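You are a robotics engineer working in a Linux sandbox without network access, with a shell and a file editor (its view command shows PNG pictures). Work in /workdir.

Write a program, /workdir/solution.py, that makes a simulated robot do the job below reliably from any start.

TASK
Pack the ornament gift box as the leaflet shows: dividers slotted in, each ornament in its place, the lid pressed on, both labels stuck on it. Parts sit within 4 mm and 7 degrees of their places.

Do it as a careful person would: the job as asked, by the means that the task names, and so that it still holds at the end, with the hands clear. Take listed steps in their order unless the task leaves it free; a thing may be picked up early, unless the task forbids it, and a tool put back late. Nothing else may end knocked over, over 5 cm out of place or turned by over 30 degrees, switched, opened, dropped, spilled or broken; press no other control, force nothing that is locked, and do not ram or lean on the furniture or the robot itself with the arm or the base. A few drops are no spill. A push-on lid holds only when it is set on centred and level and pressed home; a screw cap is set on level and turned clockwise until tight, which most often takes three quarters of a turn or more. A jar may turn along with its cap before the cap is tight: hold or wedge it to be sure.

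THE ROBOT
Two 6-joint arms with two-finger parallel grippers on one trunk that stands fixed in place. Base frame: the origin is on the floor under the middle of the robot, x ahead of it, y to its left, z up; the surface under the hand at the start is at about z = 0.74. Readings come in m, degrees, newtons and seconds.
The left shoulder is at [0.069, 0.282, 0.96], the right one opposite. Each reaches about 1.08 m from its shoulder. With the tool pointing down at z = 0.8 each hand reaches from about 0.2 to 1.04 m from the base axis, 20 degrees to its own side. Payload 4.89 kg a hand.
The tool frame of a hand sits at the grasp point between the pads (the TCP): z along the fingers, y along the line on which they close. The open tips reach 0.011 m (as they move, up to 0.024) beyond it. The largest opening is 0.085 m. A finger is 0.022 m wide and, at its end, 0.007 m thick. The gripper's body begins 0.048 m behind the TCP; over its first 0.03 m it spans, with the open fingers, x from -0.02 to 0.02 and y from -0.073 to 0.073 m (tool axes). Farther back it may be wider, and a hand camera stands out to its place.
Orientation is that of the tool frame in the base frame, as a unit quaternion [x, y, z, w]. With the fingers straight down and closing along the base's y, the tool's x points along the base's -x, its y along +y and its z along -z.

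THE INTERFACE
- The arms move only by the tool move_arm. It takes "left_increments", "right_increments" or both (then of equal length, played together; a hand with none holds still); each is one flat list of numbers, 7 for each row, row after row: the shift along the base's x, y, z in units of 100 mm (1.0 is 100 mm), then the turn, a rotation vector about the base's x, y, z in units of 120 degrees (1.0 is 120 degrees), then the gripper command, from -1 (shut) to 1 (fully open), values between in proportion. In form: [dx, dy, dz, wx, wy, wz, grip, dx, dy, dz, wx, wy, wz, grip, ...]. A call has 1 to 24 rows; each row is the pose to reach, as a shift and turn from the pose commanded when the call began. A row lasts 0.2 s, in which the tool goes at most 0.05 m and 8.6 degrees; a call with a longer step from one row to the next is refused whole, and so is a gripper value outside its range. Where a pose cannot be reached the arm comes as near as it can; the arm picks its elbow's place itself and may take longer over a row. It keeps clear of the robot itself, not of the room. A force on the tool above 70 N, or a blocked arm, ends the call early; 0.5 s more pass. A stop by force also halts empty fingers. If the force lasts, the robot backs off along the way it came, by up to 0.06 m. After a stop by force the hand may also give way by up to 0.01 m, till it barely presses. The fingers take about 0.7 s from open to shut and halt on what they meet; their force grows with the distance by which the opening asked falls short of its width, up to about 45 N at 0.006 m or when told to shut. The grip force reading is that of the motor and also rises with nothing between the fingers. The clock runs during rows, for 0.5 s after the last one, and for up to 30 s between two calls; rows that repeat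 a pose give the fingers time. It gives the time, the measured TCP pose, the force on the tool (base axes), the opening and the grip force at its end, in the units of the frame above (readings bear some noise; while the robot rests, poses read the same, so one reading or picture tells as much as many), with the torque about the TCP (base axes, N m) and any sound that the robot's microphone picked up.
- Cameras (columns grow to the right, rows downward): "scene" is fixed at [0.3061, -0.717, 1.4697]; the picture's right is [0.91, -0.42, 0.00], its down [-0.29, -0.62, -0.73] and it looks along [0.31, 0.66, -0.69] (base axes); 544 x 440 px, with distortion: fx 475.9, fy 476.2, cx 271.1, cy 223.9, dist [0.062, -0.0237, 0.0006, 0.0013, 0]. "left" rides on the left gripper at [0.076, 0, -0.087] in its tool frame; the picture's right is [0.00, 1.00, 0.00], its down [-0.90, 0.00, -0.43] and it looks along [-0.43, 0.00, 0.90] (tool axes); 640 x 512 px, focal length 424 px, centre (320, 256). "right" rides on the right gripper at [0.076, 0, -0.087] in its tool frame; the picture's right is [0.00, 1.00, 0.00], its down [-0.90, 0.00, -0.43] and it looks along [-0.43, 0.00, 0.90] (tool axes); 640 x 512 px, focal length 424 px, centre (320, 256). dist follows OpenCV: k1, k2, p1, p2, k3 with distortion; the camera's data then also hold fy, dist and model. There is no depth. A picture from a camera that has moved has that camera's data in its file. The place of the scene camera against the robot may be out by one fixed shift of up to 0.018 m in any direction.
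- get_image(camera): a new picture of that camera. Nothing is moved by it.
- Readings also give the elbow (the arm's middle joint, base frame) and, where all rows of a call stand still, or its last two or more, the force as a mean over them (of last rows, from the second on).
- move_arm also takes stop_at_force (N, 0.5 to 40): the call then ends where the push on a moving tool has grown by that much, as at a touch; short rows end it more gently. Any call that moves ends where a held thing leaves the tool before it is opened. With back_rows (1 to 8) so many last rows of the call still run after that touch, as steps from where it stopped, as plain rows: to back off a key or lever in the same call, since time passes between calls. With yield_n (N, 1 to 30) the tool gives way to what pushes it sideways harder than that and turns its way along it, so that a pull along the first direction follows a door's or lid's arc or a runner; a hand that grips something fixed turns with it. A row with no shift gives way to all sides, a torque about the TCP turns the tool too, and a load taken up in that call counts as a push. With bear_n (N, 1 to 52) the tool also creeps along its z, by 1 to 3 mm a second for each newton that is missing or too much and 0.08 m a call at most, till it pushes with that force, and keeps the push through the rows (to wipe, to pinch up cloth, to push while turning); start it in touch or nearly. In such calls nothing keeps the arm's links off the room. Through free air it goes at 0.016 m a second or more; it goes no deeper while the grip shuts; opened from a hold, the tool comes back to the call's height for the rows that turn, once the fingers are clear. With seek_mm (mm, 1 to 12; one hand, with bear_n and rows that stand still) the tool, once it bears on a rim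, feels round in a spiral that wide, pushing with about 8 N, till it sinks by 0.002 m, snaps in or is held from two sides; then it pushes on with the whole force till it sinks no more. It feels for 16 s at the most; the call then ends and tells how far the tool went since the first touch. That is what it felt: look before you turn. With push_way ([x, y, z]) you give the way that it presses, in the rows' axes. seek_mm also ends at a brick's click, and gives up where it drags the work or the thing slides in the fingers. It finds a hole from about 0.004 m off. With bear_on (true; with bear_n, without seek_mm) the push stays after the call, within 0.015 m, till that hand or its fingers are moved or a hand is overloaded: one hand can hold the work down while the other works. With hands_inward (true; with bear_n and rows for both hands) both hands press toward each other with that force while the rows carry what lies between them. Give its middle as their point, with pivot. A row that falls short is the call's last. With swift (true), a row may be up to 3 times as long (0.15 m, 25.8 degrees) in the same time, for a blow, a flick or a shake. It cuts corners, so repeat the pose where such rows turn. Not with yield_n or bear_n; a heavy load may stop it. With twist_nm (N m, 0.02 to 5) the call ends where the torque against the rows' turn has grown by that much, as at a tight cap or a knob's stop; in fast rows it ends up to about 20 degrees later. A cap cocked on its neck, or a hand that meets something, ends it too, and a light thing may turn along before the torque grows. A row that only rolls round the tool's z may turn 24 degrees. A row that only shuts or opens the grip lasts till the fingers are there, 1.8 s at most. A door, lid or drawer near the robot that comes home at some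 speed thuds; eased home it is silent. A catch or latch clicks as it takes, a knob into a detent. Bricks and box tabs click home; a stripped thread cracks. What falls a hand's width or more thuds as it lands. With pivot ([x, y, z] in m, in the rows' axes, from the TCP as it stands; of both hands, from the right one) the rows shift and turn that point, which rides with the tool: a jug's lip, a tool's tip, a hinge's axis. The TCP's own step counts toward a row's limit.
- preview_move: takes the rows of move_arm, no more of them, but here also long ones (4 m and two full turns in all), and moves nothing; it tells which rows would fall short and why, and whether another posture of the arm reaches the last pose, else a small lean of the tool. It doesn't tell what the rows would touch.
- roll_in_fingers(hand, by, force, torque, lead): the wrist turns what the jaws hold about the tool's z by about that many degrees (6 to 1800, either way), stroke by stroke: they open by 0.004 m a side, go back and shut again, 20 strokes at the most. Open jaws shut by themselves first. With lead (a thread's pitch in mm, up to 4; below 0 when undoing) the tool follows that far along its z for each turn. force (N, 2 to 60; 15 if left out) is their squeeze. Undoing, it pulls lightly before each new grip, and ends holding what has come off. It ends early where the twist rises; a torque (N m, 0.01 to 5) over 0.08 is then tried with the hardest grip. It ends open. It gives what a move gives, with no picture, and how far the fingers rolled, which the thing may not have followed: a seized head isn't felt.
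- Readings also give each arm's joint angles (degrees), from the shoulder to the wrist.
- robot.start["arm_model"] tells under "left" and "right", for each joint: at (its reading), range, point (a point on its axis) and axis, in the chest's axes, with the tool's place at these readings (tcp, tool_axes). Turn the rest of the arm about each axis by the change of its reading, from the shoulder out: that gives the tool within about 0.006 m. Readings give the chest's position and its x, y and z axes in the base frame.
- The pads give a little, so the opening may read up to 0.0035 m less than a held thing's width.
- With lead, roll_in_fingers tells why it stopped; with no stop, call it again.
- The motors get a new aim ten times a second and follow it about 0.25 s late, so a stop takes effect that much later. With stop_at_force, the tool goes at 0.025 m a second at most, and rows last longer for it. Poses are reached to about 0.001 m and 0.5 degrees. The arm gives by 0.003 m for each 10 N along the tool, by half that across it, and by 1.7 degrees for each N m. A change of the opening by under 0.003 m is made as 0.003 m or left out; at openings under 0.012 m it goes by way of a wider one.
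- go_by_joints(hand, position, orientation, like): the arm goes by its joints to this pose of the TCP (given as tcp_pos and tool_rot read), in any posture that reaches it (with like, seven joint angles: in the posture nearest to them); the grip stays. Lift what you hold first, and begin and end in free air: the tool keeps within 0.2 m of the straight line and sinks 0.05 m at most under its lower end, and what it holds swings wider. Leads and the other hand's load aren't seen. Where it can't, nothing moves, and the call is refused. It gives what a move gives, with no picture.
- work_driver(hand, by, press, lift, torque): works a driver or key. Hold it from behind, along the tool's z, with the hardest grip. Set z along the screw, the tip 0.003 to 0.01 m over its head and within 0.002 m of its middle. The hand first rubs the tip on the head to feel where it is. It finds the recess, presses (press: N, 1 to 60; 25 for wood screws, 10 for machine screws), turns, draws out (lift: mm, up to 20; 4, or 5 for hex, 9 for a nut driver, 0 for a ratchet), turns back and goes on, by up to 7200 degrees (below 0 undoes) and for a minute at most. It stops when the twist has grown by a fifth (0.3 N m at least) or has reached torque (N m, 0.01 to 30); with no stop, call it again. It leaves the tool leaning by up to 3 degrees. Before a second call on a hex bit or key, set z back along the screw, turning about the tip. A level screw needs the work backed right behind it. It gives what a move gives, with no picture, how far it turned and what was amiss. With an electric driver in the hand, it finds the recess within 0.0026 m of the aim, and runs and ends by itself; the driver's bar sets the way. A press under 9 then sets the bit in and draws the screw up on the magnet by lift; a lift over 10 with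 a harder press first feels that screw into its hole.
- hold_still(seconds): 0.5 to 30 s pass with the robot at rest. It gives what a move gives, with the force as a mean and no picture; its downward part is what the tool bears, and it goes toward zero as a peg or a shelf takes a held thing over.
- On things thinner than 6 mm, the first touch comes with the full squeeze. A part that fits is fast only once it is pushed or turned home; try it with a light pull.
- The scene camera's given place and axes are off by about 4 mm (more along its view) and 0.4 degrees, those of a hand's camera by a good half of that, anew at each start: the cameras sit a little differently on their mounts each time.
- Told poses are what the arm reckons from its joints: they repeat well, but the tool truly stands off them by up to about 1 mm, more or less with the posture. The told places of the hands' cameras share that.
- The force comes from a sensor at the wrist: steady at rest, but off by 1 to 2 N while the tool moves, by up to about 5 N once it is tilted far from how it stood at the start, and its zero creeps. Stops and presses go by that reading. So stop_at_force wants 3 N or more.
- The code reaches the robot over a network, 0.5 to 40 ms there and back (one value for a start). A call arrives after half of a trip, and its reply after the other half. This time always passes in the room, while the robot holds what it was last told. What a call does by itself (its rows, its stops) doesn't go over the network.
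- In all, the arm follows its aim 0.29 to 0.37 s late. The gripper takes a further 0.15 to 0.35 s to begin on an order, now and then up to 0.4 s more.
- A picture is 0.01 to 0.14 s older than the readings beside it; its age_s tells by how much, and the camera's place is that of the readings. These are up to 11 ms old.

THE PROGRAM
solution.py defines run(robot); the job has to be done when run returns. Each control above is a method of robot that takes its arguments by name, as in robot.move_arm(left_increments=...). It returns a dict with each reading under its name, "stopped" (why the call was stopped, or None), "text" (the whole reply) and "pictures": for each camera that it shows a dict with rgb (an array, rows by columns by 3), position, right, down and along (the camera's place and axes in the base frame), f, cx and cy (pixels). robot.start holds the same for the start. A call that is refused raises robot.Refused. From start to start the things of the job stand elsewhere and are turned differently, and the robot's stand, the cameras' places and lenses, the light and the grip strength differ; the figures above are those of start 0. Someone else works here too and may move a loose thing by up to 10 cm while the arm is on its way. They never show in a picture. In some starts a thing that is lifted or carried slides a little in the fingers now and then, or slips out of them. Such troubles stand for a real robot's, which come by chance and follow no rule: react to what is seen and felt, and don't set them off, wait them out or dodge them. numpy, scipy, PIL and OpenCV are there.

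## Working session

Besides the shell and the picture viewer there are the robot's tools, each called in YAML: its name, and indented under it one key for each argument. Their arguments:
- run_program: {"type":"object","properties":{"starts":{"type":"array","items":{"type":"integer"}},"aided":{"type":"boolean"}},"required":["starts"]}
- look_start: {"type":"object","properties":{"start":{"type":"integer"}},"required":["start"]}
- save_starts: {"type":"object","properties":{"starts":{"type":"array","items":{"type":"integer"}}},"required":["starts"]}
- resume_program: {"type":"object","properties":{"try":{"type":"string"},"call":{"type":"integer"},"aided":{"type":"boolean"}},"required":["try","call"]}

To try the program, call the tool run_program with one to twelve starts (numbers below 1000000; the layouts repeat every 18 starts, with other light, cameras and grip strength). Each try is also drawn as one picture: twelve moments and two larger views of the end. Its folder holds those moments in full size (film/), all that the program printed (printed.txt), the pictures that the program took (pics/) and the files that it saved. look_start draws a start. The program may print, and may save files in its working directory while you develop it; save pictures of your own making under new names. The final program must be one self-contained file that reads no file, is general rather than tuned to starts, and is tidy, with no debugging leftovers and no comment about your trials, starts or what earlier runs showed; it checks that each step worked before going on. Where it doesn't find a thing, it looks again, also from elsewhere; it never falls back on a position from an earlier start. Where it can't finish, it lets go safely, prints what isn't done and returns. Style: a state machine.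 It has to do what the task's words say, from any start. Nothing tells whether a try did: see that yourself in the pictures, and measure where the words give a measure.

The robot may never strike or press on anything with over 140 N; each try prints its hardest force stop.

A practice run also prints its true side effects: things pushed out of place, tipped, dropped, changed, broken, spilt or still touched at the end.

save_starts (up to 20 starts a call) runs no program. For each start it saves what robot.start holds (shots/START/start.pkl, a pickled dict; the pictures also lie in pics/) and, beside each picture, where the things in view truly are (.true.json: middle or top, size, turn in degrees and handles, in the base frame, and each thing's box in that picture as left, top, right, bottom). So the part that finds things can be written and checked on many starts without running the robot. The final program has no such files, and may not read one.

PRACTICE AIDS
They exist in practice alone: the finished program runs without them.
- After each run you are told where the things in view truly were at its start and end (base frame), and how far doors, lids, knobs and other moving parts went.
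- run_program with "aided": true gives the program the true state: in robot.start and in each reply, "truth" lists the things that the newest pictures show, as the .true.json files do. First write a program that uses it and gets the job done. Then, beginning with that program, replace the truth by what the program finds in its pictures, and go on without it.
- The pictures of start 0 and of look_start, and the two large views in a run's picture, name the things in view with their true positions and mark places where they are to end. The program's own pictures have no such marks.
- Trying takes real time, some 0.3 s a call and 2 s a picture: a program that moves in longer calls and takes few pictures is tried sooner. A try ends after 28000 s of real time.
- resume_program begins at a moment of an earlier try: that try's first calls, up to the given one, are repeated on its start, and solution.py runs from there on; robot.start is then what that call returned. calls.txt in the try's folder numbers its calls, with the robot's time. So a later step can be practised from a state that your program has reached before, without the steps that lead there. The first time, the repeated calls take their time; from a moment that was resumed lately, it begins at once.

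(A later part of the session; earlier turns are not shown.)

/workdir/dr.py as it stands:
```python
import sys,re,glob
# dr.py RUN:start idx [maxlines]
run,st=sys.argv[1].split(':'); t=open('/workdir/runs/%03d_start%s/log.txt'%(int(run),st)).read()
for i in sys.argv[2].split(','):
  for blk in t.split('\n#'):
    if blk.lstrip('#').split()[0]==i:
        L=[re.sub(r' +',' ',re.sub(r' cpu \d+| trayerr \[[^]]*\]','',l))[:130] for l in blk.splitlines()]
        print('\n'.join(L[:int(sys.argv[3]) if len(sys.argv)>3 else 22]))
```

```bash
cd /workdir && cat src/55_ornament.py
```

```text
@dataclass
class Push:
    """A push across a cell, in millimetres: with the back of the shut fingers, or with one pad of the open hand."""
    start: float            # y of the pushing face, as far back as the walls allow
    end: float
    height: float = 3.0     # of the finger tip over the tray's floor
    opening: float = 0.0
    lean: float = 0.0


@dataclass
class Way:
    """How one kind of ornament is handled, in millimetres. The cells leave no room for the fingers
    round its place, so it is set down beside it and pushed, or let go from a little higher."""
    width: float            # between the pads
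    squeeze: float          # the opening asked for
    release: float
    depth: float            # of the finger tips beyond its middle
    along: tuple            # places along it where it can be gripped
    down_y: float           # where it is set down
    drop: float = 0.0
    push: Push = None


WAYS = {
    "cone": Way(29.6, 26.6, 32, 5, (-4,), 32, push=Push(51.5, 39.3)),
    "yarn": Way(31, 23, 37, 4, (0,), 33.5, push=Push(51.5, 40.8)),
    "gold": Way(35, 32, 37, 4.5, (0,), 60.3, drop=28),
    "red": Way(35, 32, 37, 4.5, (0,), 60.3, drop=28),
    "cinnamon": Way(28, 24, 31, 5, (0, 15, -15, 28, -28), 49.5, push=Push(30.5, 48.2)),
    "sprig": Way(25, 22, 31.5, 4.5, (0, -12, 12), 29.6, drop=11, push=Push(45, 34.7, 21, 65, 12)),
}
CAP_TILT = 50.0


class Ornament(Step):
    """Puts one ornament of a kind in its place: x, y (mm) and yaw in the tray."""
    vital = False

    def __init__(self, bench, name, kind, x, y, yaw):
        super().__init__(bench, name)
        self.kind, self.shape, self.way = kind, SHAPES[kind], WAYS[kind]
        self.place_in_tray = (x * MM, y * MM, self.shape.rest, yaw)
        self.thing = self.view = None
        self.cap = self.berries = None      # the directions of a bauble's cap, and of berries that are not on top
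        self.lying = None       # where it is thought to lie in its cell
        self.pushed_to = None

    # ---- finding it

    def measure(self, views, frame, any_way=False, **plays):
        """Its frame near a rough one; None if nothing fits there."""
        turns = {"cone": np.arange(0, 360, 45), "sprig": (0, 180)}.get(self.kind, (0,)) if any_way else (0,)
        share, frame = max((fit_ornament(views, self.kind, frame.moved((0, 0, t)), **plays) for t in turns),
                           key=lambda fit: fit[0])
        if self.kind == "sprig":
            berries, by_berries = match_berries(views, frame)
            frame = by_berries if berries > 0.6 else frame
        return frame if share > 0.5 else None

    def find(self):
        bench = self.bench
        likely = [t for t in bench.things if t.kind == self.kind
                  or (SHAPES[t.kind].colour == self.shape.colour and t.blur > 0.3)]
        if not likely:
            return State.SEARCH
        wanted = min(likely, key=lambda t: (t.kind != self.kind) + length(t.frame.pos - bench.tray.pos))
        bench.things.remove(wanted)
        self.view = bench.look_at(wanted.frame.pos)
        bench.note(self.view)
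        near = [t for t in bench.things if t.kind == self.kind and length(t.frame.pos - wanted.frame.pos) < 0.04]
        if not near:
            return State.FIND
        self.thing = min(near, key=lambda t: t.blur + length(t.frame.pos - wanted.frame.pos))
        start = self.view.on_level(self.view.project(self.thing.frame.pos), TABLE + 0.002 + self.shape.rest)
        frame = self.measure([self.view], Frame(start, self.thing.frame.yaw), True, z_play=0.3)
        if frame is None:
            bench.things.remove(self.thing)
            return State.FIND
        self.thing.frame = frame
        self.berries = berry_side(self.view, frame) if self.kind == "sprig" else None
        if self.berries is not None:
            return State.TURN_UP
        if self.move and self.is_near_place(frame):
            self.lying, self.pushed_to = frame, None
            return State.CHECK
        self.cap = self.look_for_cap() if self.kind in BAUBLES else None
        return State.PICK

    def is_near_place(self, frame):
        """Whether it has fallen into its cell in such a way that it can be brought to its place there."""
        along, across, turned = self.error(frame)
        set_down = self.way.down_y - abs(self.place_in_tray[1]) / MM
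        return abs(along) < 8 and abs(across - set_down / 2) < abs(set_down) / 2 + 5 and abs(turned) < 15

    def look_for_cap(self):
        """The direction of a bauble's cap: seen from above or else from the sides. None if it does not show."""
        bench, arm, views, centre = self.bench, self.bench.arm, [self.view], self.thing.frame.pos

        def look_from(yaws, slant):
            pose = next(bench.viewpoints(arm, centre, 0.17, slant, yaws), None)
            if pose and self.can_go(arm, pose):
                bench.travel(arm, pose, rest=2)
                views.append(arm.look())
                return (self.measure(views, self.thing.frame, z_play=3) or self.thing.frame).pos
            return centre

        cap, low = find_cap(self.view, self.kind, centre), (0.0, None)
        for yaw in arm.outward(centre) + np.array([0, 80, 155, -155, -80]):
            if cap is None and low[0] < 0.2:
                centre = look_from(yaw + span(15, 15), 63)
                cap, low = find_cap(views[-1], self.kind, centre), find_low_cap(views, centre)
        if cap is None:
            return low[1] if low[0] > 0.06 else None
        if squareness(views[-1], centre, cap) < 0.77:
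            centre = look_from(bearing(-cap) + span(30, 15), min(np.degrees(np.arccos(cap[2])), 63))
            caps = [(view, find_cap(view, self.kind, centre)) for view in views]
            seen = [(squareness(view, centre, way), k) for k, (view, way) in enumerate(caps) if way is not None]
            cap = caps[max(seen)[1]][1] if seen else cap
        return cap

    # ---- choosing a grip

    def holding(self, twist, lean=(0.0, 0.0, 0.0), along=0.0, depth=None):
        depth = self.way.depth if depth is None else depth
        return Hold(Pose(np.array([along * MM, 0.0, 0.0]), twist, lean).backed(tip_reach(self.way.width * MM) - depth * MM))

    def upright_grips(self, arm, frame, cap):
        """Picks after which the hand can put it straight down in the tray, each with its hold."""
        if cap is not None:
            first = np.cross(cap, (1.0, 0.01, 0.0) if cap[2] > 0.99 else UP)
            for angle, twist in itertools.product(range(0, 360, 15), (0, 180)):
                across = turn(cap * angle) @ first / length(first)
                hold = self.holding(twist)
                axes = np.column_stack([np.cross(across, cap), across, cap]) @ turn([0.0, -CAP_TILT, 0.0])
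                pick = pose_from(frame.pos + axes @ hold.tool.pos, axes @ hold.tool.axes, 0.0)
                if length(pick.lean) < 58 and abs(across[2]) < 0.3:
                    yield arm.unwound(pick), hold
        else:
            for along, twist in itertools.product(self.way.along, (0, 180)):
                hold = self.holding(twist, along=along)
                for yaw in range(0, 360, 15) if self.kind in BALLS else (0,):
                    yield hold.pose(arm, frame.moved((0, 0, yaw))), hold

    def openings(self):
        return 2 * self.shape.half[1] + np.array([0.016, 0.008])

    def set_down(self, turned=0.0):
        x, y, z, yaw = self.place_in_tray
        return self.bench.in_tray((x, np.sign(y) * self.way.down_y * MM, z + self.way.drop * MM, yaw + turned))

    def plan_direct(self, frame, cap):
        bench = self.bench
        clutter = bench.clutter(self.thing, max(TABLE, frame.pos[2] - self.shape.rest))
        for arm in bench.nearer_first(frame.pos):
            room, moves, ends = bench.room(arm), [], {}
            blocks = np.vstack([room, clutter])
            for (pick, hold), turned in itertools.product(self.upright_grips(arm, frame, cap),
                                                          (0, 180) if self.kind == "cinnamon" else (0,)):
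                put = hold.pose(arm, self.set_down(turned))
                key = tuple(np.r_[put.pos, put.yaw].round(4))
                if key not in ends:
                    around = [put.shifted(y * heading(put.yaw + 90)) for y in (-0.035, 0.035)]
                    ends[key] = bench.is_free(arm, around + [put.at_height(CRUISE)], 0.03, room)
                for opening in self.openings() if ends[key] else ():
                    gap = self.grasp_gap(arm, pick, opening, self.way.width * MM, blocks)
                    if gap >= 0:
                        turns = abs(pick.yaw - arm.outward(pick.pos)) + abs(put.yaw - arm.outward(put.pos))
                        cost = 0.00002 * turns + 0.3 * abs(hold.tool.pos[0]) - opening - min(gap, 0.006)
                        moves.append((cost, len(moves), Move(arm, pick, opening, hold, turn=turned), put))
                        break
            for _, _, move, put in sorted(moves)[:6]:
                if self.can_go(arm, move.pick.backed(0.05), put.at_height(CRUISE)):
                    return move
        return None

    def any_grips(self):
        """All grips with which it can be moved, the plainest first: the hold as the fingers come down and as they
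        have closed, the opening that this takes in addition, and how far a finger may give way on the table."""
        leans = [np.zeros(3)] + [size * heading(way) for size in (12, 22, 32, 40, 48) for way in range(0, 360, 30)]
        twists = range(0, 360, 30) if self.kind in BALLS else (0, 180)
        for skew, depth, give in ((0, 4, 0), (0, 0, 0), (25, 3, 0), (-25, 3, 0), (45, 2, 0), (-45, 2, 0), (0, -1, 5.5)):
            for lean, along, twist in itertools.product(leans, self.way.along, twists):
                if not (skew and self.kind in BALLS):
                    yield (self.holding(twist + skew, lean, along, depth),
                           self.holding(twist, lean @ spin(skew), along, depth),
                           0.036 * np.tan(np.radians(abs(skew))), give * MM)

    def plan_aside(self):
        """A move to a free place on the table; if it can be, one from where it can be taken straight to the tray."""
        bench, frame, width = self.bench, self.thing.frame, self.way.width * MM
        clutter = bench.clutter(self.thing, max(TABLE, frame.pos[2] - self.shape.rest))
        spots = bench.free_spots()
        spots = spots[:3] + spots[3::max(1, len(spots) // 8)]
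        arms = [(arm, np.vstack([bench.room(arm), clutter]), np.vstack([bench.room(arm), bench.clutter(self.thing)]))
                for arm in bench.nearer_first(frame.pos)]
        halfway = None
        for (taking, hold, wider, give), (arm, here, there) in itertools.product(self.any_grips(), arms):
            pick = taking.pose(arm, frame)
            holds = [self.holding(0, (pitch, 0.0, 0.0)) for pitch in (0, 18, -45)] if self.kind in BALLS else [hold]
            if self.cap is not None:
                least = 0.35 if halfway else min(0.35, self.cap[2] - 0.03)
                holds = [held for held in holds if held.tool.axes[2] @ pick.axes.T @ self.cap > least]
            opening = holds and arm.joints(pick) and next(
                (o for o in self.openings() + wider if self.grasp_gap(arm, pick.backed(give), o, width, here) >= 0), None)
            if not opening or not self.can_go(arm, pick.backed(0.05)):
                continue
            for held, spot, yaw in itertools.product(holds, spots, span(135, 45)):
                aside = Frame(spot + self.shape.rest * UP, arm.outward(spot) + yaw - held.tool.yaw)
                put = held.pose(arm, aside)
                cap = None if self.cap is None else put.axes @ pick.axes.T @ self.cap
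                if (self.grasp_gap(arm, put.backed(1.2 * give), self.way.release * MM + 0.004, width, there) >= 0
                        and self.can_go(arm, pick.backed(0.05), put.backed(0.05))):
                    halfway = halfway or Move(arm, pick, opening, held, aside)
                    if cap is not None and cap[2] < 0.35:
                        break
                    if self.plan_direct(aside, cap):
                        return Move(arm, pick, opening, held, aside)
        return halfway

    # ---- moving it

    def pick(self):
        planned = self.thing.frame
        move = (self.berries is None and self.plan_direct(planned, self.cap)) or self.plan_aside()
        if move is None:
            return State.MAKE_ROOM
        self.move = move
        view = self.hover()
        frame = self.measure([self.view, view], planned, z_play=3)
        again = frame and self.measure([view], frame, z_play=0.01)
        if again is None or length(again.pos - frame.pos) > 0.003 or length(flat(frame.pos - planned.pos)) > 0.005:
            self.bench.note(view)
            return State.FIND
        frame = Frame(frame.pos, planned.yaw) if self.kind in BALLS else frame
        move.pick = Hold.of(planned, move.pick).pose(move.arm, frame)
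        reach = self.shape.half[0] - self.shape.half[1]
        self.come_down()
        self.take(self.way.squeeze * MM, (0.018, 0.04), np.linspace((-reach, 0, 0), (reach, 0, 0), 5), 0.02)
        self.bench.things.remove(self.thing)
        self.lift()
        return State.SET_ASIDE if move.aside else State.PLACE

    def roll(self, frame, shift, yaws):
        """Rolls it by a level shift, under finger tips at one of these yaws. False if the arms cannot do it."""
        top = frame.pos + self.shape.rest * UP - shift / 2
        hold_tray = self.bench.is_over_tray(frame.pos) and self.kind not in BAUBLES
        return any(self.drag(top, yaw, 2 * shift, hold_tray, self.thing) for yaw in yaws)

    def make_room(self):
        frame, reach = self.thing.frame, self.shape.half[0] - self.shape.half[1]
        spine = frame.place(corners((-reach / 2, reach / 2), (0,), (0,)))
        for shift in self.roomy_shifts(frame.place(self.shape.points[::5]), spine, self.bench.clutter(self.thing), 0.021)[:12]:
            if self.roll(frame, shift, bearing(shift) + np.array([0, 90])):
                self.thing.frame = replace(frame, pos=frame.pos + shift)
                return State.FIND
        raise Trouble("no arm can take it")

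    def turn_up(self):
        """Rolls a sprig's berries to the top; where there is no room for that, it is set aside first."""
        frame, shift = self.thing.frame, -0.019 * self.berries
        rolled_to = np.c_[frame.place(self.shape.points) + shift, np.zeros(len(self.shape.points))]
        has_room = self.bench.is_over_tray(frame.pos) or clearance(self.bench.clutter(self.thing)[1:], rolled_to) > 0
        return State.FIND if has_room and self.roll(frame, shift, [bearing(shift)]) else State.PICK

    def set_aside(self):
        bench, move, arm = self.bench, self.move, self.move.arm
        put = move.hold.pose(arm, move.aside)
        bench.travel(arm, put.raised(0.035))
        if not arm.holds:
            raise Trouble("it has slipped out of the fingers")
        arm.touch(put, 4)
        arm.grip(self.way.release * MM + 0.004)
        arm.go(put.backed(0.05), step=0.012, rest=0)
        bench.things.append(Thing(self.kind, move.aside))
        return State.FIND

    def place(self):
        move, arm = self.move, self.move.arm
        if move.aside:
            return State.SET_ASIDE
        view = self.show_tray(move.hold.pose(arm, self.set_down(move.turn)).at_height(CRUISE - 0.02))
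        expected = move.hold.frame(arm.actual)
        share, frame = fit_ornament([view], self.kind, expected, yaw_play=0.3, z_play=0.01)
        slide = expected.local(frame.pos)[0]
        if share > 0.8 and abs(slide) > 0.005 and self.kind not in BAUBLES:
            move.hold = Hold.of(Frame(expected.place((slide, 0, 0)), expected.yaw), arm.actual)
        put = move.hold.pose(arm, self.set_down(move.turn))
        arm.go(put.at_height(RIM + 0.045), rest=0)
        return self.lower(put)

    def lower(self, put):
        """Sets it down in its cell and draws the hand out."""
        arm = self.move.arm
        if arm.touch(put, 4) and arm.pose.pos[2] > put.pos[2] + (0.005 if self.way.drop else 0.012):
            raise Trouble("it met something on the way down")
        arm.grip(self.way.release * MM)
        arm.go(put.at_height(RIM + 0.04), step=0.008, rest=0)
        self.lying, self.pushed_to = self.set_down().moved((0, 0, 0, -self.way.drop)), None
        return State.CHECK

    # ---- bringing it to its exact place

    def error(self, frame):
        """How far a frame is from its place: along the cell and outward (mm), and turned (degrees)."""
        goal = self.bench.in_tray(self.place_in_tray)
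        along, across, _ = (frame.pos - goal.pos) @ spin(self.bench.tray.yaw) / MM
        turned = 0.0 if self.kind in BALLS else wrap(frame.yaw - goal.yaw, 180 if self.kind == "cinnamon" else 360)
        return along, across * np.sign(self.place_in_tray[1]), turned

    def check(self):
        bench = self.bench
        if self.lying is None:
            return State.FIND
        view = bench.look_at(self.lying.pos + 0.3 * flat(bench.tray.pos - self.lying.pos), 0.25, self.move.arm)
        before = bench.tray
        if not bench.track_tray(view):
            bench.refind_tray(bench.arm)
            self.lying = Frame(bench.tray.place(before.local(self.lying.pos)), self.lying.yaw + bench.tray.yaw - before.yaw)
            return State.CHECK
        bench.note(view)
        frame = self.measure([view], self.lying, z_play=0.01)
        if (frame is None or length(frame.pos - self.lying.pos) > 0.02
                or (self.kind == "sprig" and berry_side(view, frame) is not None)):
            self.lying = None
            return State.FIND
        self.lying = frame
        bench.things = [t for t in bench.things if SHAPES[t.kind].colour != self.shape.colour
                        or (np.abs(frame.local(t.frame.pos)) > self.shape.half)[:2].any()]
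        along, across, turned = self.error(self.lying)
        if self.kind in BAUBLES and np.hypot(along, across) > 2.8 and self.visits[State.CORRECT] < 2:
            return State.CORRECT
        if self.way.push and (self.is_short() or self.is_off_line()):
            return State.CORRECT
        bench.packed.append((self.kind, self.place_in_tray))
        self.judge(np.hypot(along, across), turned)
        return State.DONE

    def is_short(self):
        push = self.way.push
        return self.error(self.lying)[1] * np.sign(push.start - push.end) > 1.8

    def is_off_line(self):
        """Whether a push would not do, and there is still room for the fingers round it."""
        along, across, turned = self.error(self.lying)
        near_set_down = abs(across + abs(self.place_in_tray[1]) / MM - self.way.down_y) < 3
        return near_set_down and (abs(along) > 2.2 or abs(turned) > 6)

    def correct(self):
        if self.kind in BAUBLES:
            return self.roll_home()
        return self.shift() if self.is_off_line() else self.push()

    def roll_home(self):
        """Rolls a bauble toward its place, as far as is best for both its place and the tilt of its cap."""
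        goal, centre = self.bench.in_tray(self.place_in_tray), self.lying.pos
        cap = find_cap(self.bench.look_at(centre, 0.18, slant=25, yaws=goal.yaw + 180 + span(45, 15)), self.kind, centre)
        shift, wanted = flat(goal.pos - centre), goal.axes @ turn([0.0, CAP_TILT, 0.0]) @ UP
        if cap is not None and cap @ wanted > 0.9:
            shift = 0.35 * shift + 0.65 * self.shape.rest * np.cross(np.cross(cap, wanted), UP)
        self.roll(self.lying, shift, [goal.yaw + 90])
        return State.CHECK

    def shift(self):
        """Takes it again where it lies and sets it down in line with its place."""
        move, arm = self.move, self.move.arm
        along, _, turned = self.error(self.lying)
        move.hold = self.holding(round(move.hold.tool.yaw / 180) * 180, along=min(self.way.along, key=abs))
        put = move.hold.pose(arm, self.set_down(move.turn))
        pick = replace(put, yaw=put.yaw + turned).shifted(along * MM * heading(self.bench.tray.yaw))
        self.bench.travel(arm, pick.at_height(RIM + 0.04), opening=self.way.release * MM, rest=3)
        if arm.touch(pick, 5) and arm.pose.pos[2] > pick.pos[2] + 0.004:
            raise Trouble("the fingers met something beside it")
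        arm.squeeze(self.way.squeeze * MM, arm.pose)
        arm.go(pick.raised(0.003), put.raised(0.003), step=0.002)
        return self.lower(put)

    def push(self):
        """Pushes it across its cell; a further push goes as much farther as is still missing."""
        arm, push = self.move.arm, self.way.push
        x, y, _, yaw = self.place_in_tray
        direction, across = np.sign(push.end - push.start), self.error(self.lying)[1]
        end = push.end if self.pushed_to is None else self.pushed_to - across
        start = push.start + 1.5 * direction * min(self.visits[State.RECOVER], 2)
        if not push.opening:
            start = direction * max(direction * start, direction * (end + across) - 3)
        outward = np.sign(y) * heading(self.bench.tray.yaw + 90)

        def pose(face):
            at = self.bench.in_tray((x + self.way.along[0] * MM * np.cos(np.radians(yaw)),
                                     np.sign(y) * face * MM, push.height * MM, 0))
            down = self.move.hold.tool.yaw + self.set_down(self.move.turn).yaw
            hand = arm.unwound(tips_at(at.pos, down, push.lean * direction * outward, push.opening * MM))
            sideways = hand.axes[:, 1] * np.sign(hand.axes[:, 1] @ outward) * direction
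            return hand.shifted(sideways * MM * (push.opening / 2 if push.opening else -13))

        self.bench.travel(arm, pose(start).backed(0.045), opening=push.opening * MM, rest=4)
        if arm.touch(pose(start), 5) and arm.pose.pos[2] > pose(start).pos[2] + 0.004:
            raise Trouble("the fingers met something beside it")
        arm.go(pose(end), step=0.001)
        arm.go(pose(end - direction), pose(end - direction).backed(0.05), step=0.012, rest=0)
        self.lying, self.pushed_to = self.lying.moved((*(-across * outward[:2]), 0)), end
        return State.CHECK

    def recover(self):
        """What has slipped out is first looked for under the hand."""
        arm = self.bench.arm
        slipped, below = arm.load is not None and not arm.holds, at_height(arm.actual.pos, TABLE + self.shape.rest)
        state = super().recover()
        if slipped:
            self.lying = None
            with suppress(Trouble):
                self.bench.note(self.bench.look_at(below, 0.32))
        return state
```

```bash
cd /workdir && cat harness.py && python3 dr.py 087:55 8 60
```

```text
# development wrapper: logs states, compares with truth when aided
import sys; sys.path.insert(0,'/workdir')
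import core, pickle, time, traceback, os, json
from core import *
np.set_printoptions(precision=1,suppress=True,linewidth=200)
KIND={'red bauble':'red','gold bauble':'gold','red yarn ball':'yarn','gilded pine cone':'cone','berry sprig':'sprig','cinnamon bundle':'cinnamon'}
class Spy:
    def __init__(s,robot): s._r=robot; s.n=0; s.pics=0; s.truth=None; s.t=0; s.log=open('moves.txt','w')
    def __getattr__(s,k):
        v=getattr(s._r,k)
        if k in('move_arm','get_image','preview_move','hold_still'):
            def f(**kw):
                r=v(**kw); s.n+=1
                if k=='get_image': s.truth=r.get('truth'); s.pics+=1
                if k=='preview_move' and 'every row is in reach' not in r['text']: print('      preview',s.n,r['text'][:330].replace('\n',' '))
                if k=='move_arm':
                    s.t=r['time']
                    h='left' if 'left_increments' in kw else 'right'
                    if r['stopped'] and 'as much as was asked' not in r['stopped']: print('      !',s.n,r['stopped'][:90],'w %.1f'%(r[h+'_gripper_width']*1000))
                    print(s.n,h[0],'t%.0f'%s.t,np.array(r[h+'_tcp_pos'])*1000,'F',np.array(r[h+'_ft_force']),'T',np.array(r[h+'_wrist_torque'])*1000,'w %.1f'%(r[h+'_gripper_width']*1000),'rows',len(kw[h+'_increments'])//7,'stop',kw.get('stop_at_force'),(r['stopped'] or '')[:60],file=s.log,flush=True)
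                    if r.get('heard'): print('      heard',s.n,r['heard'])
                return r
            return f
        return v
def tframe(x):
    k=KIND.get(x['name']); c=np.array(x['centre'],float)
    return Frame(c,x['yaw']-(90 if k in('cone','sprig') else 0))
def ttray(spy,b):
    t=[x for x in spy.truth or [] if 'kraft tray' in x['name']]
    return t and Frame(at_height(t[0]['centre'],RIM),b.tray.yaw+wrap(t[0]['yaw']-b.tray.yaw,180))
def run(robot,first=0,restore=None,hook=None,last=99,lost=None,drop=False,droplid=None,film=False,only=None,dropo=(),downy=None,at=(0,1.1)):
    spy=Spy(robot); S={}; real=sys.stdout; sys.stdout=open('log.txt','w',buffering=1)
    look=Arm.look
    def look2(a):
        v=look(a); v.call=spy.n; S['v']=v
        pickle.dump(dict(rgb=v.rgb.astype(np.uint8),f=v.f,cx=v.centre[0],cy=v.centre[1],position=v.told_pos,right=v.told_axes[:,0],down=v.told_axes[:,1],along=v.told_axes[:,2],opening=a.opening,mount=a.mount,grey=a.grey,truth=spy.truth,pose=(a.actual.pos,a.actual.yaw,a.actual.lean),tray=S['b'].tray and (S['b'].tray.pos,S['b'].tray.yaw),tag=S.get('tag')),open('v%04d.pkl'%spy.n,'wb'))
        return v
    Arm.look=look2
    play=Arm._play
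    def play2(a,poses,opening,**kw):
        if film and S.get('tag',('',''))[1]=='place' and 'label' in S['tag'][0] and a.pose.pos[2]<.83 and a.partner.pose.pos[2]<.86:
            r=play(a,poses,opening,**kw); (a if bool(length(a.pose.lean)) and not a is S['b'].arm else a.partner).look(); return r
        return play(a,poses,opening,**kw)
    Arm._play=play2
    ag=core.agenda
    def agenda2(b):
        S['b']=b; steps=ag(b)
        if restore:
            d=pickle.load(open(restore,'rb')); spy.n=d.pop('n')
            for n,(m,g,ask,p) in d.pop('arms').items(): a=b.arms[n]; a.mount,a.grey,a.asked=m,g,ask; a.pose=pose_from(*a._measured(),p)
            b.arm=b.arms[d.pop('arm')]; b.racked=[r for r in RACK if r in d['racked']]; d.pop('racked'); b.__dict__.update(d)
        if restore: b.slotted=[(s.half,s.place_in_tray) for s in steps[1:min(first,4)]]
        if lost: b.racked=list(RACK[first:]); steps[first].frame=Frame(np.array([*lost,TABLE]),0.); steps[first].left_at=steps[first].frame.pos
        if downy: WAYS['gold'].down_y=WAYS['red'].down_y=downy
        for i in dropo:
            def lift(st=steps[i],f=steps[i].lift,i=i):
                rng=np.random.default_rng(int(abs(b.tray.pos[0])*1e6)+i); u=rng.uniform(*at)
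                if hasattr(st,'dropped'): return f()
                st.dropped=1; arm=st.move.arm
                if u<.3: arm.go(st.move.pick.backed(.015+.15*u),step=.012,rest=0)
                else:
                    f(); goal=st.move.hold.pose(arm,st.set_down(st.move.turn) if i>3 else b.in_tray(st.place_in_tray).moved((0,0,st.move.turn))).at_height(CRUISE-.02)
                    b.travel(arm,arm.pose.at_height(CRUISE).toward(goal,min(1,(u-.3)/.7)),rest=0)
                l,ask=arm.load,arm.asked; arm.grip(arm.opening+.012); arm.go(arm.pose.backed(.03)); arm.grip(ask); arm.load=l
                raise Trouble('test drop %.2f'%u)
            steps[i].lift=lift
        if drop:
            for st in steps[1:4]:
                def place(st=st,f=st.place):
                    if hasattr(st,'dropped'): return f()
                    st.dropped=1; arm=st.move.arm; rng=np.random.default_rng(int(abs(b.tray.pos[0])*1e6)+len(b.racked))
                    goal=st.move.hold.pose(arm,b.in_tray(st.place_in_tray).moved((0,0,st.move.turn))).at_height(CRUISE-.02)
                    b.travel(arm,arm.pose.at_height(CRUISE).toward(goal,rng.uniform(.1,1)),rest=0); l=arm.load; arm.grip(.03); arm.grip(0.); arm.load=l
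                    raise Trouble('test drop')
                st.place=place
        if droplid:
            def place(st=steps[16],f=steps[16].place):
                if hasattr(st,'dropped'): return f()
                st.dropped=1; arm=st.move.arm; rng=np.random.default_rng(int(abs(b.tray.pos[0])*1e6))
                goal=st.move.hold.pose(arm,st.goal(st.move.turn,.07)).at_height(CRUISE)
                b.travel(arm,arm.pose.at_height(CRUISE).toward(goal,rng.uniform(*droplid)),rest=0); l=arm.load; arm.grip(.06); arm.grip(.031); arm.load=l
                raise Trouble('test drop')
            steps[16].place=place
        for i,st in enumerate(steps):
            st.i=i
            for name in [s.value for s in State if hasattr(st,s.value)]:
                def wrapd(st=st,name=name,f=getattr(st,name)):
                    S['tag']=(st.name,name); print('--',st.name,name,file=spy.log); n0=spy.n; t0=time.process_time()
                    if name=='find' and not hasattr(st,'begun'):
                        st.begun=1; print('#%d %s  @%d t=%.0f'%(st.i,st.name,spy.n,spy.t))
                        d={k:v for k,v in b.__dict__.items() if k not in('arms','arm')}; d['n']=spy.n; d['arm']=b.arm.name; d['arms']={n:(a.mount,a.grey,a.asked,a.pose.yaw) for n,a in b.arms.items()}
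                        if st.i: pickle.dump({**d,'views':[slim(v) for v in b.views]},open('state%02d.pkl'%st.i,'wb'))
                    try: r=f()
                    finally: pass
                    o=''
                    m=st.move
                    if name=='pick' and m: o+=' %s lean %.0f yaw %.0f open %.0f w %.1f %s'%(m.arm.name,length(m.pick.lean),m.pick.yaw,m.opening*1000,m.arm.opening*1000,'ASIDE' if m.aside else '')
                    if name=='find' and isinstance(st,Divider) and st.slot not in b.racked and st.frame:
                        c=st.frame.place((0,0,-.018)); xs=[x for x in spy.truth or [] if x['name'].endswith(' divider')]
                        o+=' LOOSE p%.0f r%.0f z%.0f'%(st.frame.pitch,st.frame.roll,(c[2]-TABLE)*1000)
                        if xs: x=min(xs,key=lambda x:length(c-x['centre'])); o+=' e%.1f t%d'%(length(c-x['centre'])*1000,x['tilt'])
                    if name=='find' and isinstance(st,Lid) and b.lid: o+=' lid %s y%.0f p%.1f r%.1f'%(b.lid.pos*1000,b.lid.yaw,b.lid.pitch,b.lid.roll)
                    if name=='find' and isinstance(st,Ornament) and st.thing and hasattr(st,'dropped'):
                        xs=[x for x in spy.truth or [] if KIND.get(x['name'])==st.kind]
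                        if xs: x=min(xs,key=lambda x:length(st.thing.frame.pos-x['centre'])); o+=' DROPPED at %s e%.1f t%d'%(b.tray.local(x['centre'])*1000,length(st.thing.frame.pos-x['centre'])*1000,x['tilt'])
                    if name=='check' and getattr(st,'lying',None): o+=' err %s'%np.array(st.error(st.lying))
                    if st.i==0 and name=='check': o+=' %s %s lid %s'%(b.arms['left'].mount,b.arms['right'].mount,b.lid)
                    if name=='check' and hasattr(st,'seen'): o+=' seen %.2f %s %.1f'%st.seen
                    if name=='check' and isinstance(st,Label):
                        lid=[x for x in spy.truth or [] if 'lid' in x['name']]; lab=[x for x in spy.truth or [] if ('price','caution')[st.index] in x['name']]
                        if lid and lab:
                            g=st.goal(st.index,b.label_turn); L=Frame(np.array(lid[0]['centre'],float),g.yaw+wrap(lid[0]['yaw']-g.yaw,180))
                            o+=' LAB %s'%np.r_[(L.local(lab[0]['centre'])[:2]-st.PLACES[st.index])*1000,wrap(lab[0]['yaw']-L.yaw,180)]
                    T=b.tray and ttray(spy,b)
                    if T and name in('check','place'):
                        o+=' trayerr %s'%np.r_[T.local(b.tray.pos)[:2]*1000,b.tray.yaw-T.yaw]
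                        if isinstance(st,Ornament) and name=='check':
                            g=b.in_tray(st.place_in_tray); G=Frame(T.place((*st.place_in_tray[:2],0)),T.yaw+st.place_in_tray[3]); sg=np.array([1,np.sign(st.place_in_tray[1])])
                            xs=[x for x in spy.truth if KIND.get(x['name'])==st.kind and length(flat(G.local(x['centre'])))<.03]
                            for x in xs: o+=' TRUE %s tilt %s'%(np.r_[((x['centre']-G.pos)@spin(T.yaw))[:2]*1000*sg,0 if st.kind in BALLS else wrap(tframe(x).yaw-G.yaw,180 if st.kind=='cinnamon' else 360)],x['tilt'])
                    if hook: o+=hook(st,name,r,spy,S) or ''
                    print('   %s>%s @%d cpu %.0f%s'%(name,r.value,spy.n,time.process_time()-t0,o))
                    return r
                setattr(st,name,wrapd)
        return [steps[i] for i in only] if only else steps[first:last+1]
    core.agenda=agenda2
    try: core.run(spy)
    except Exception: traceback.print_exc(file=sys.stdout)
    finally: core.agenda=ag; Arm.look=look; Arm._play=play
    print('calls',spy.n,'pics',spy.pics,'t',spy.t); sys.stdout=real; L=open('log.txt').read().splitlines(); print('\n'.join(L[-2:])[-400:])
def slim(v):
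    import copy; w=copy.copy(v); w.__dict__.pop('colours',None); w.rgb=v.rgb.astype(np.uint8); return w
8 the first gold bauble @255 t=532
 find>pick @257
the first gold bauble: the left arm fell short
 recover>check @270
 check>find @270
the first gold bauble: the left arm has no free way
 recover>check @271
 check>find @271
 find>search @271 DROPPED at [224.3 48.9 -20. ] e4.6 t0
the first gold bauble: the left arm has no free way
 recover>check @271
 check>find @271
 find>search @271 DROPPED at [224.3 48.9 -20. ] e4.6 t0
the first gold bauble: the left arm has no free way
 recover>check @271
 check>find @271
 find>search @271 DROPPED at [224.3 48.9 -20. ] e4.6 t0
the first gold bauble: the left arm has no free way
 recover>check @271
 check>find @271
 find>search @271 DROPPED at [224.3 48.9 -20. ] e4.6 t0
```

```bash
cd /workdir && grep -n -A16 "first gold bauble pick" runs/087_start55/moves.txt | head -40; grep -n "gold bauble" runs/087_start55/log.txt | head; python3 dr.py 087:63 8 30;  grep -n -A20 "first gold bauble pick" runs/087_start63/moves.txt | head -60
```

```text
251:-- the first gold bauble pick
252-258 l t540 [713.2 149.4 803.1] F [-0.4  0.2  1.8] T [ -90. -110.  -50.] w 85.1 rows 14 stop None 
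253-260 l t542 [713.2 149.4 803.2] F [-0.6  0.3  1.8] T [ -80. -130.  -50.] w 51.3 rows 2 stop None 
254-261 l t542 [705.1 157.1 796.5] F [-0.4 -0.6  2.1] T [ -40. -140. -110.] w 51.3 rows 1 stop None 
255-262 l t545 [685.6 175.3 773.9] F [-0.2 -0.5  2.1] T [ -40. -110. -100.] w 51.3 rows 9 stop 6 
256-263 l t547 [685.6 175.2 773.9] F [ 0.  -0.2  1.9] T [-40. -80. -70.] w 34.8 rows 2 stop None 
257-264 l t548 [685.6 175.2 773.9] F [ 0.  -0.8  2.1] T [   0.  -80. -100.] w 34.8 rows 2 stop None 
258-265 l t549 [716.7 146.  809.3] F [-0.7  0.2  1.7] T [ -90. -120.  -80.] w 34.8 rows 5 stop None 
259-266 l t551 [716.7 146.2 809.3] F [-0.6  0.5  1.8] T [-120. -110.  -50.] w 46.9 rows 2 stop None 
260-267 l t552 [719.8 143.  814.8] F [-0.6  0.3  1.8] T [-100. -110.  -60.] w 46.9 rows 2 stop None 
261-268 l t553 [719.6 143.1 814.8] F [-0.7 -0.1  1.5] T [ -50. -100.  -90.] w 46.4 rows 2 stop None 
262-269 l t554 [719.7 142.1 815.5] F [0.1 0.1 1.7] T [-90. -40. -30.] w 46.9 rows 4 stop None 
263--- the first gold bauble recover
264-270 l t554 [719.6 140.9 816.5] F [-0.3  0.   1.3] T [-40. -50. -60.] w 46.4 rows 5 stop None 
265--- the first gold bauble check
266--- the first gold bauble find
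267--- the first gold bauble recover
55:#8 the first gold bauble  @255 t=532
57:the first gold bauble: the left arm fell short
60:the first gold bauble: the left arm has no free way
64:the first gold bauble: the left arm has no free way
68:the first gold bauble: the left arm has no free way
72:the first gold bauble: the left arm has no free way
76:#9 the second gold bauble  @271 t=556
78:the second gold bauble: the left arm has no free way
82:the second gold bauble: the left arm has no free way
86:the second gold bauble: the left arm has no free way
8 the first gold bauble @313 t=653
 find>pick @318
the first gold bauble: the left arm has no free way
 recover>place @327
 place>set_aside @327
 set_aside>find @332
 find>pick @334 DROPPED at [-72.6 226.9 -24. ] e1.2 t0
 pick>place @343 left lean 50 yaw -29 open 51 w 34.8 
 place>check @350
 check>done @352 err [ 0.3 -0. 0. ] TRUE [ 2.3 -0.7 0. ] tilt 52
315:-- the first gold bauble pick
316-319 l t667 [601.5 151.9 823.6] F [0.4 1.5 1.3] T [-180.  100.  -60.] w 85.2 rows 9 stop None 
317-321 l t669 [601.5 151.9 823.7] F [0.4 0.6 1.1] T [-70. 110. -10.] w 51.3 rows 2 stop None 
318-322 l t670 [606.5 151.2 812.4] F [0.1 0.5 1. ] T [-70.  50. -20.] w 51.3 rows 1 stop None 
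319-323 l t672 [619.8 151.2 780.9] F [-0.1  0.7  1.4] T [-90.  10. -10.] w 51.3 rows 9 stop 6 
320-324 l t675 [619.8 151.1 781. ] F [-0.5  0.8  3.9] T [-80. -70. -10.] w 34.8 rows 2 stop None 
321-325 l t676 [619.8 151.1 781. ] F [-0.1  1.1  3.7] T [-130.  -30.  -30.] w 34.8 rows 2 stop None 
322-326 l t678 [597.5 151.3 836.4] F [0.5 0.8 0.4] T [-120.   80.  -60.] w 34.8 rows 6 stop None 
323--- the first gold bauble recover
324-327 l t679 [578.7 151.5 882.2] F [1.  0.7 0.5] T [-80. 120. -50.] w 34.8 rows 5 stop None 
325--- the first gold bauble place
326--- the first gold bauble set_aside
327-328 l t684 [403.   91.3 880.8] F [1.3 1.2 1.4] T [-110.  260. -110.] w 34.8 rows 22 stop None 
328-329 l t686 [368.9  80.3 805.8] F [0.3 1.2 1.9] T [-120.  190.  -90.] w 34.8 rows 7 stop None 
329-330 l t689 [369.2  80.1 770.9] F [0.3 1.4 3. ] T [-120.  150. -110.] w 34.8 rows 9 stop 4 
330-331 l t690 [369.2  80.1 770.9] F [0.6 1.3 2. ] T [-110.  210. -110.] w 40.8 rows 2 stop None 
331-332 l t692 [333.7  81.  805.9] F [1.2 1.7 1. ] T [-140.  160. -170.] w 40.8 rows 5 stop None 
332--- the first gold bauble find
333-333 l t694 [471.6 167.9 867.5] F [0.2 0.6 1.1] T [-90.  50. -40.] w 85.2 rows 9 stop None 
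334:-- the first gold bauble pick
335-335 l t699 [542.3 142.  880.4] F [ 0.3 -0.8 -0.7] T [140. 100. -30.] w 85.2 rows 22 stop None 
336-336 l t701 [541.5 141.8 803.3] F [ 0.5 -0.8 -1.2] T [150. 180. -30.] w 85.2 rows 4 stop None 
337-338 l t703 [541.5 141.8 803.3] F [ 0.3 -0.6 -1. ] T [130. 150. -20.] w 51.3 rows 2 stop None 
338-339 l t703 [531.5 147.5 791.4] F [ 0.6 -0.7 -1.4] T [170. 210. -20.] w 51.3 rows 1 stop None 
339-340 l t706 [508.8 161.  768.5] F [ 0.9 -0.9 -1.3] T [170. 210. -30.] w 51.3 rows 9 stop 6 
340-341 l t708 [508.8 160.9 768.6] F [ 0.8 -1.1 -1.4] T [200. 200. -50.] w 34.8 rows 2 stop None 
341-342 l t709 [508.9 160.9 768.6] F [ 0.8 -0.7 -1.7] T [170. 240. -10.] w 34.8 rows 2 stop None 
342-343 l t711 [547.9 138.  806.6] F [ 0.2 -0.5 -1.6] T [140. 190. -30.] w 34.8 rows 6 stop None 
343--- the first gold bauble place
344-344 l t716 [661.9 -98.6 879.7] F [0.6 0.5 0.5] T [-60.  50.   0.] w 34.8 rows 22 stop None 
345-345 l t717 [ 667.3 -109.7  860.6] F [ 0.1 -0.1  0.4] T [ 20. -40. -10.] w 34.8 rows 4 stop None 
346-347 l t718 [ 666.6 -111.1  829.7] F [0.6 0.3 0.2] T [-50.  40.   0.] w 34.8 rows 1 stop None 
347-348 l t720 [ 667.  -110.9  807.7] F [0.1 0.1 0.6] T [-10. -20. -10.] w 34.8 rows 6 stop 4 
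348-349 l t722 [ 667.  -110.8  807.7] F [-0.2 -0.1  0.6] T [ 20. -70. -10.] w 36.9 rows 2 stop None 
349-350 l t723 [ 666.8 -110.7  824.4] F [ 0.2 -0.1 -0.4] T [ 20. -20. -10.] w 36.9 rows 3 stop None 
350--- the first gold bauble check
351-351 l t726 [618.3 -89.8 901.7] F [0.4 0.6 0.9] T [-60.  50. -40.] w 85.2 rows 9 stop None 
352--- the second gold bauble find
353-353 l t729 [358.5  87.1 868.8] F [-0.1  0.4  0.8] T [-60. -10. -10.] w 85.2 rows 11 stop None 
354-355 l t732 [423.5  78.4 813.7] F [-0.3 -1.3 -1. ] T [ 150.   20. -130.] w 85.2 rows 14 stop None 
```

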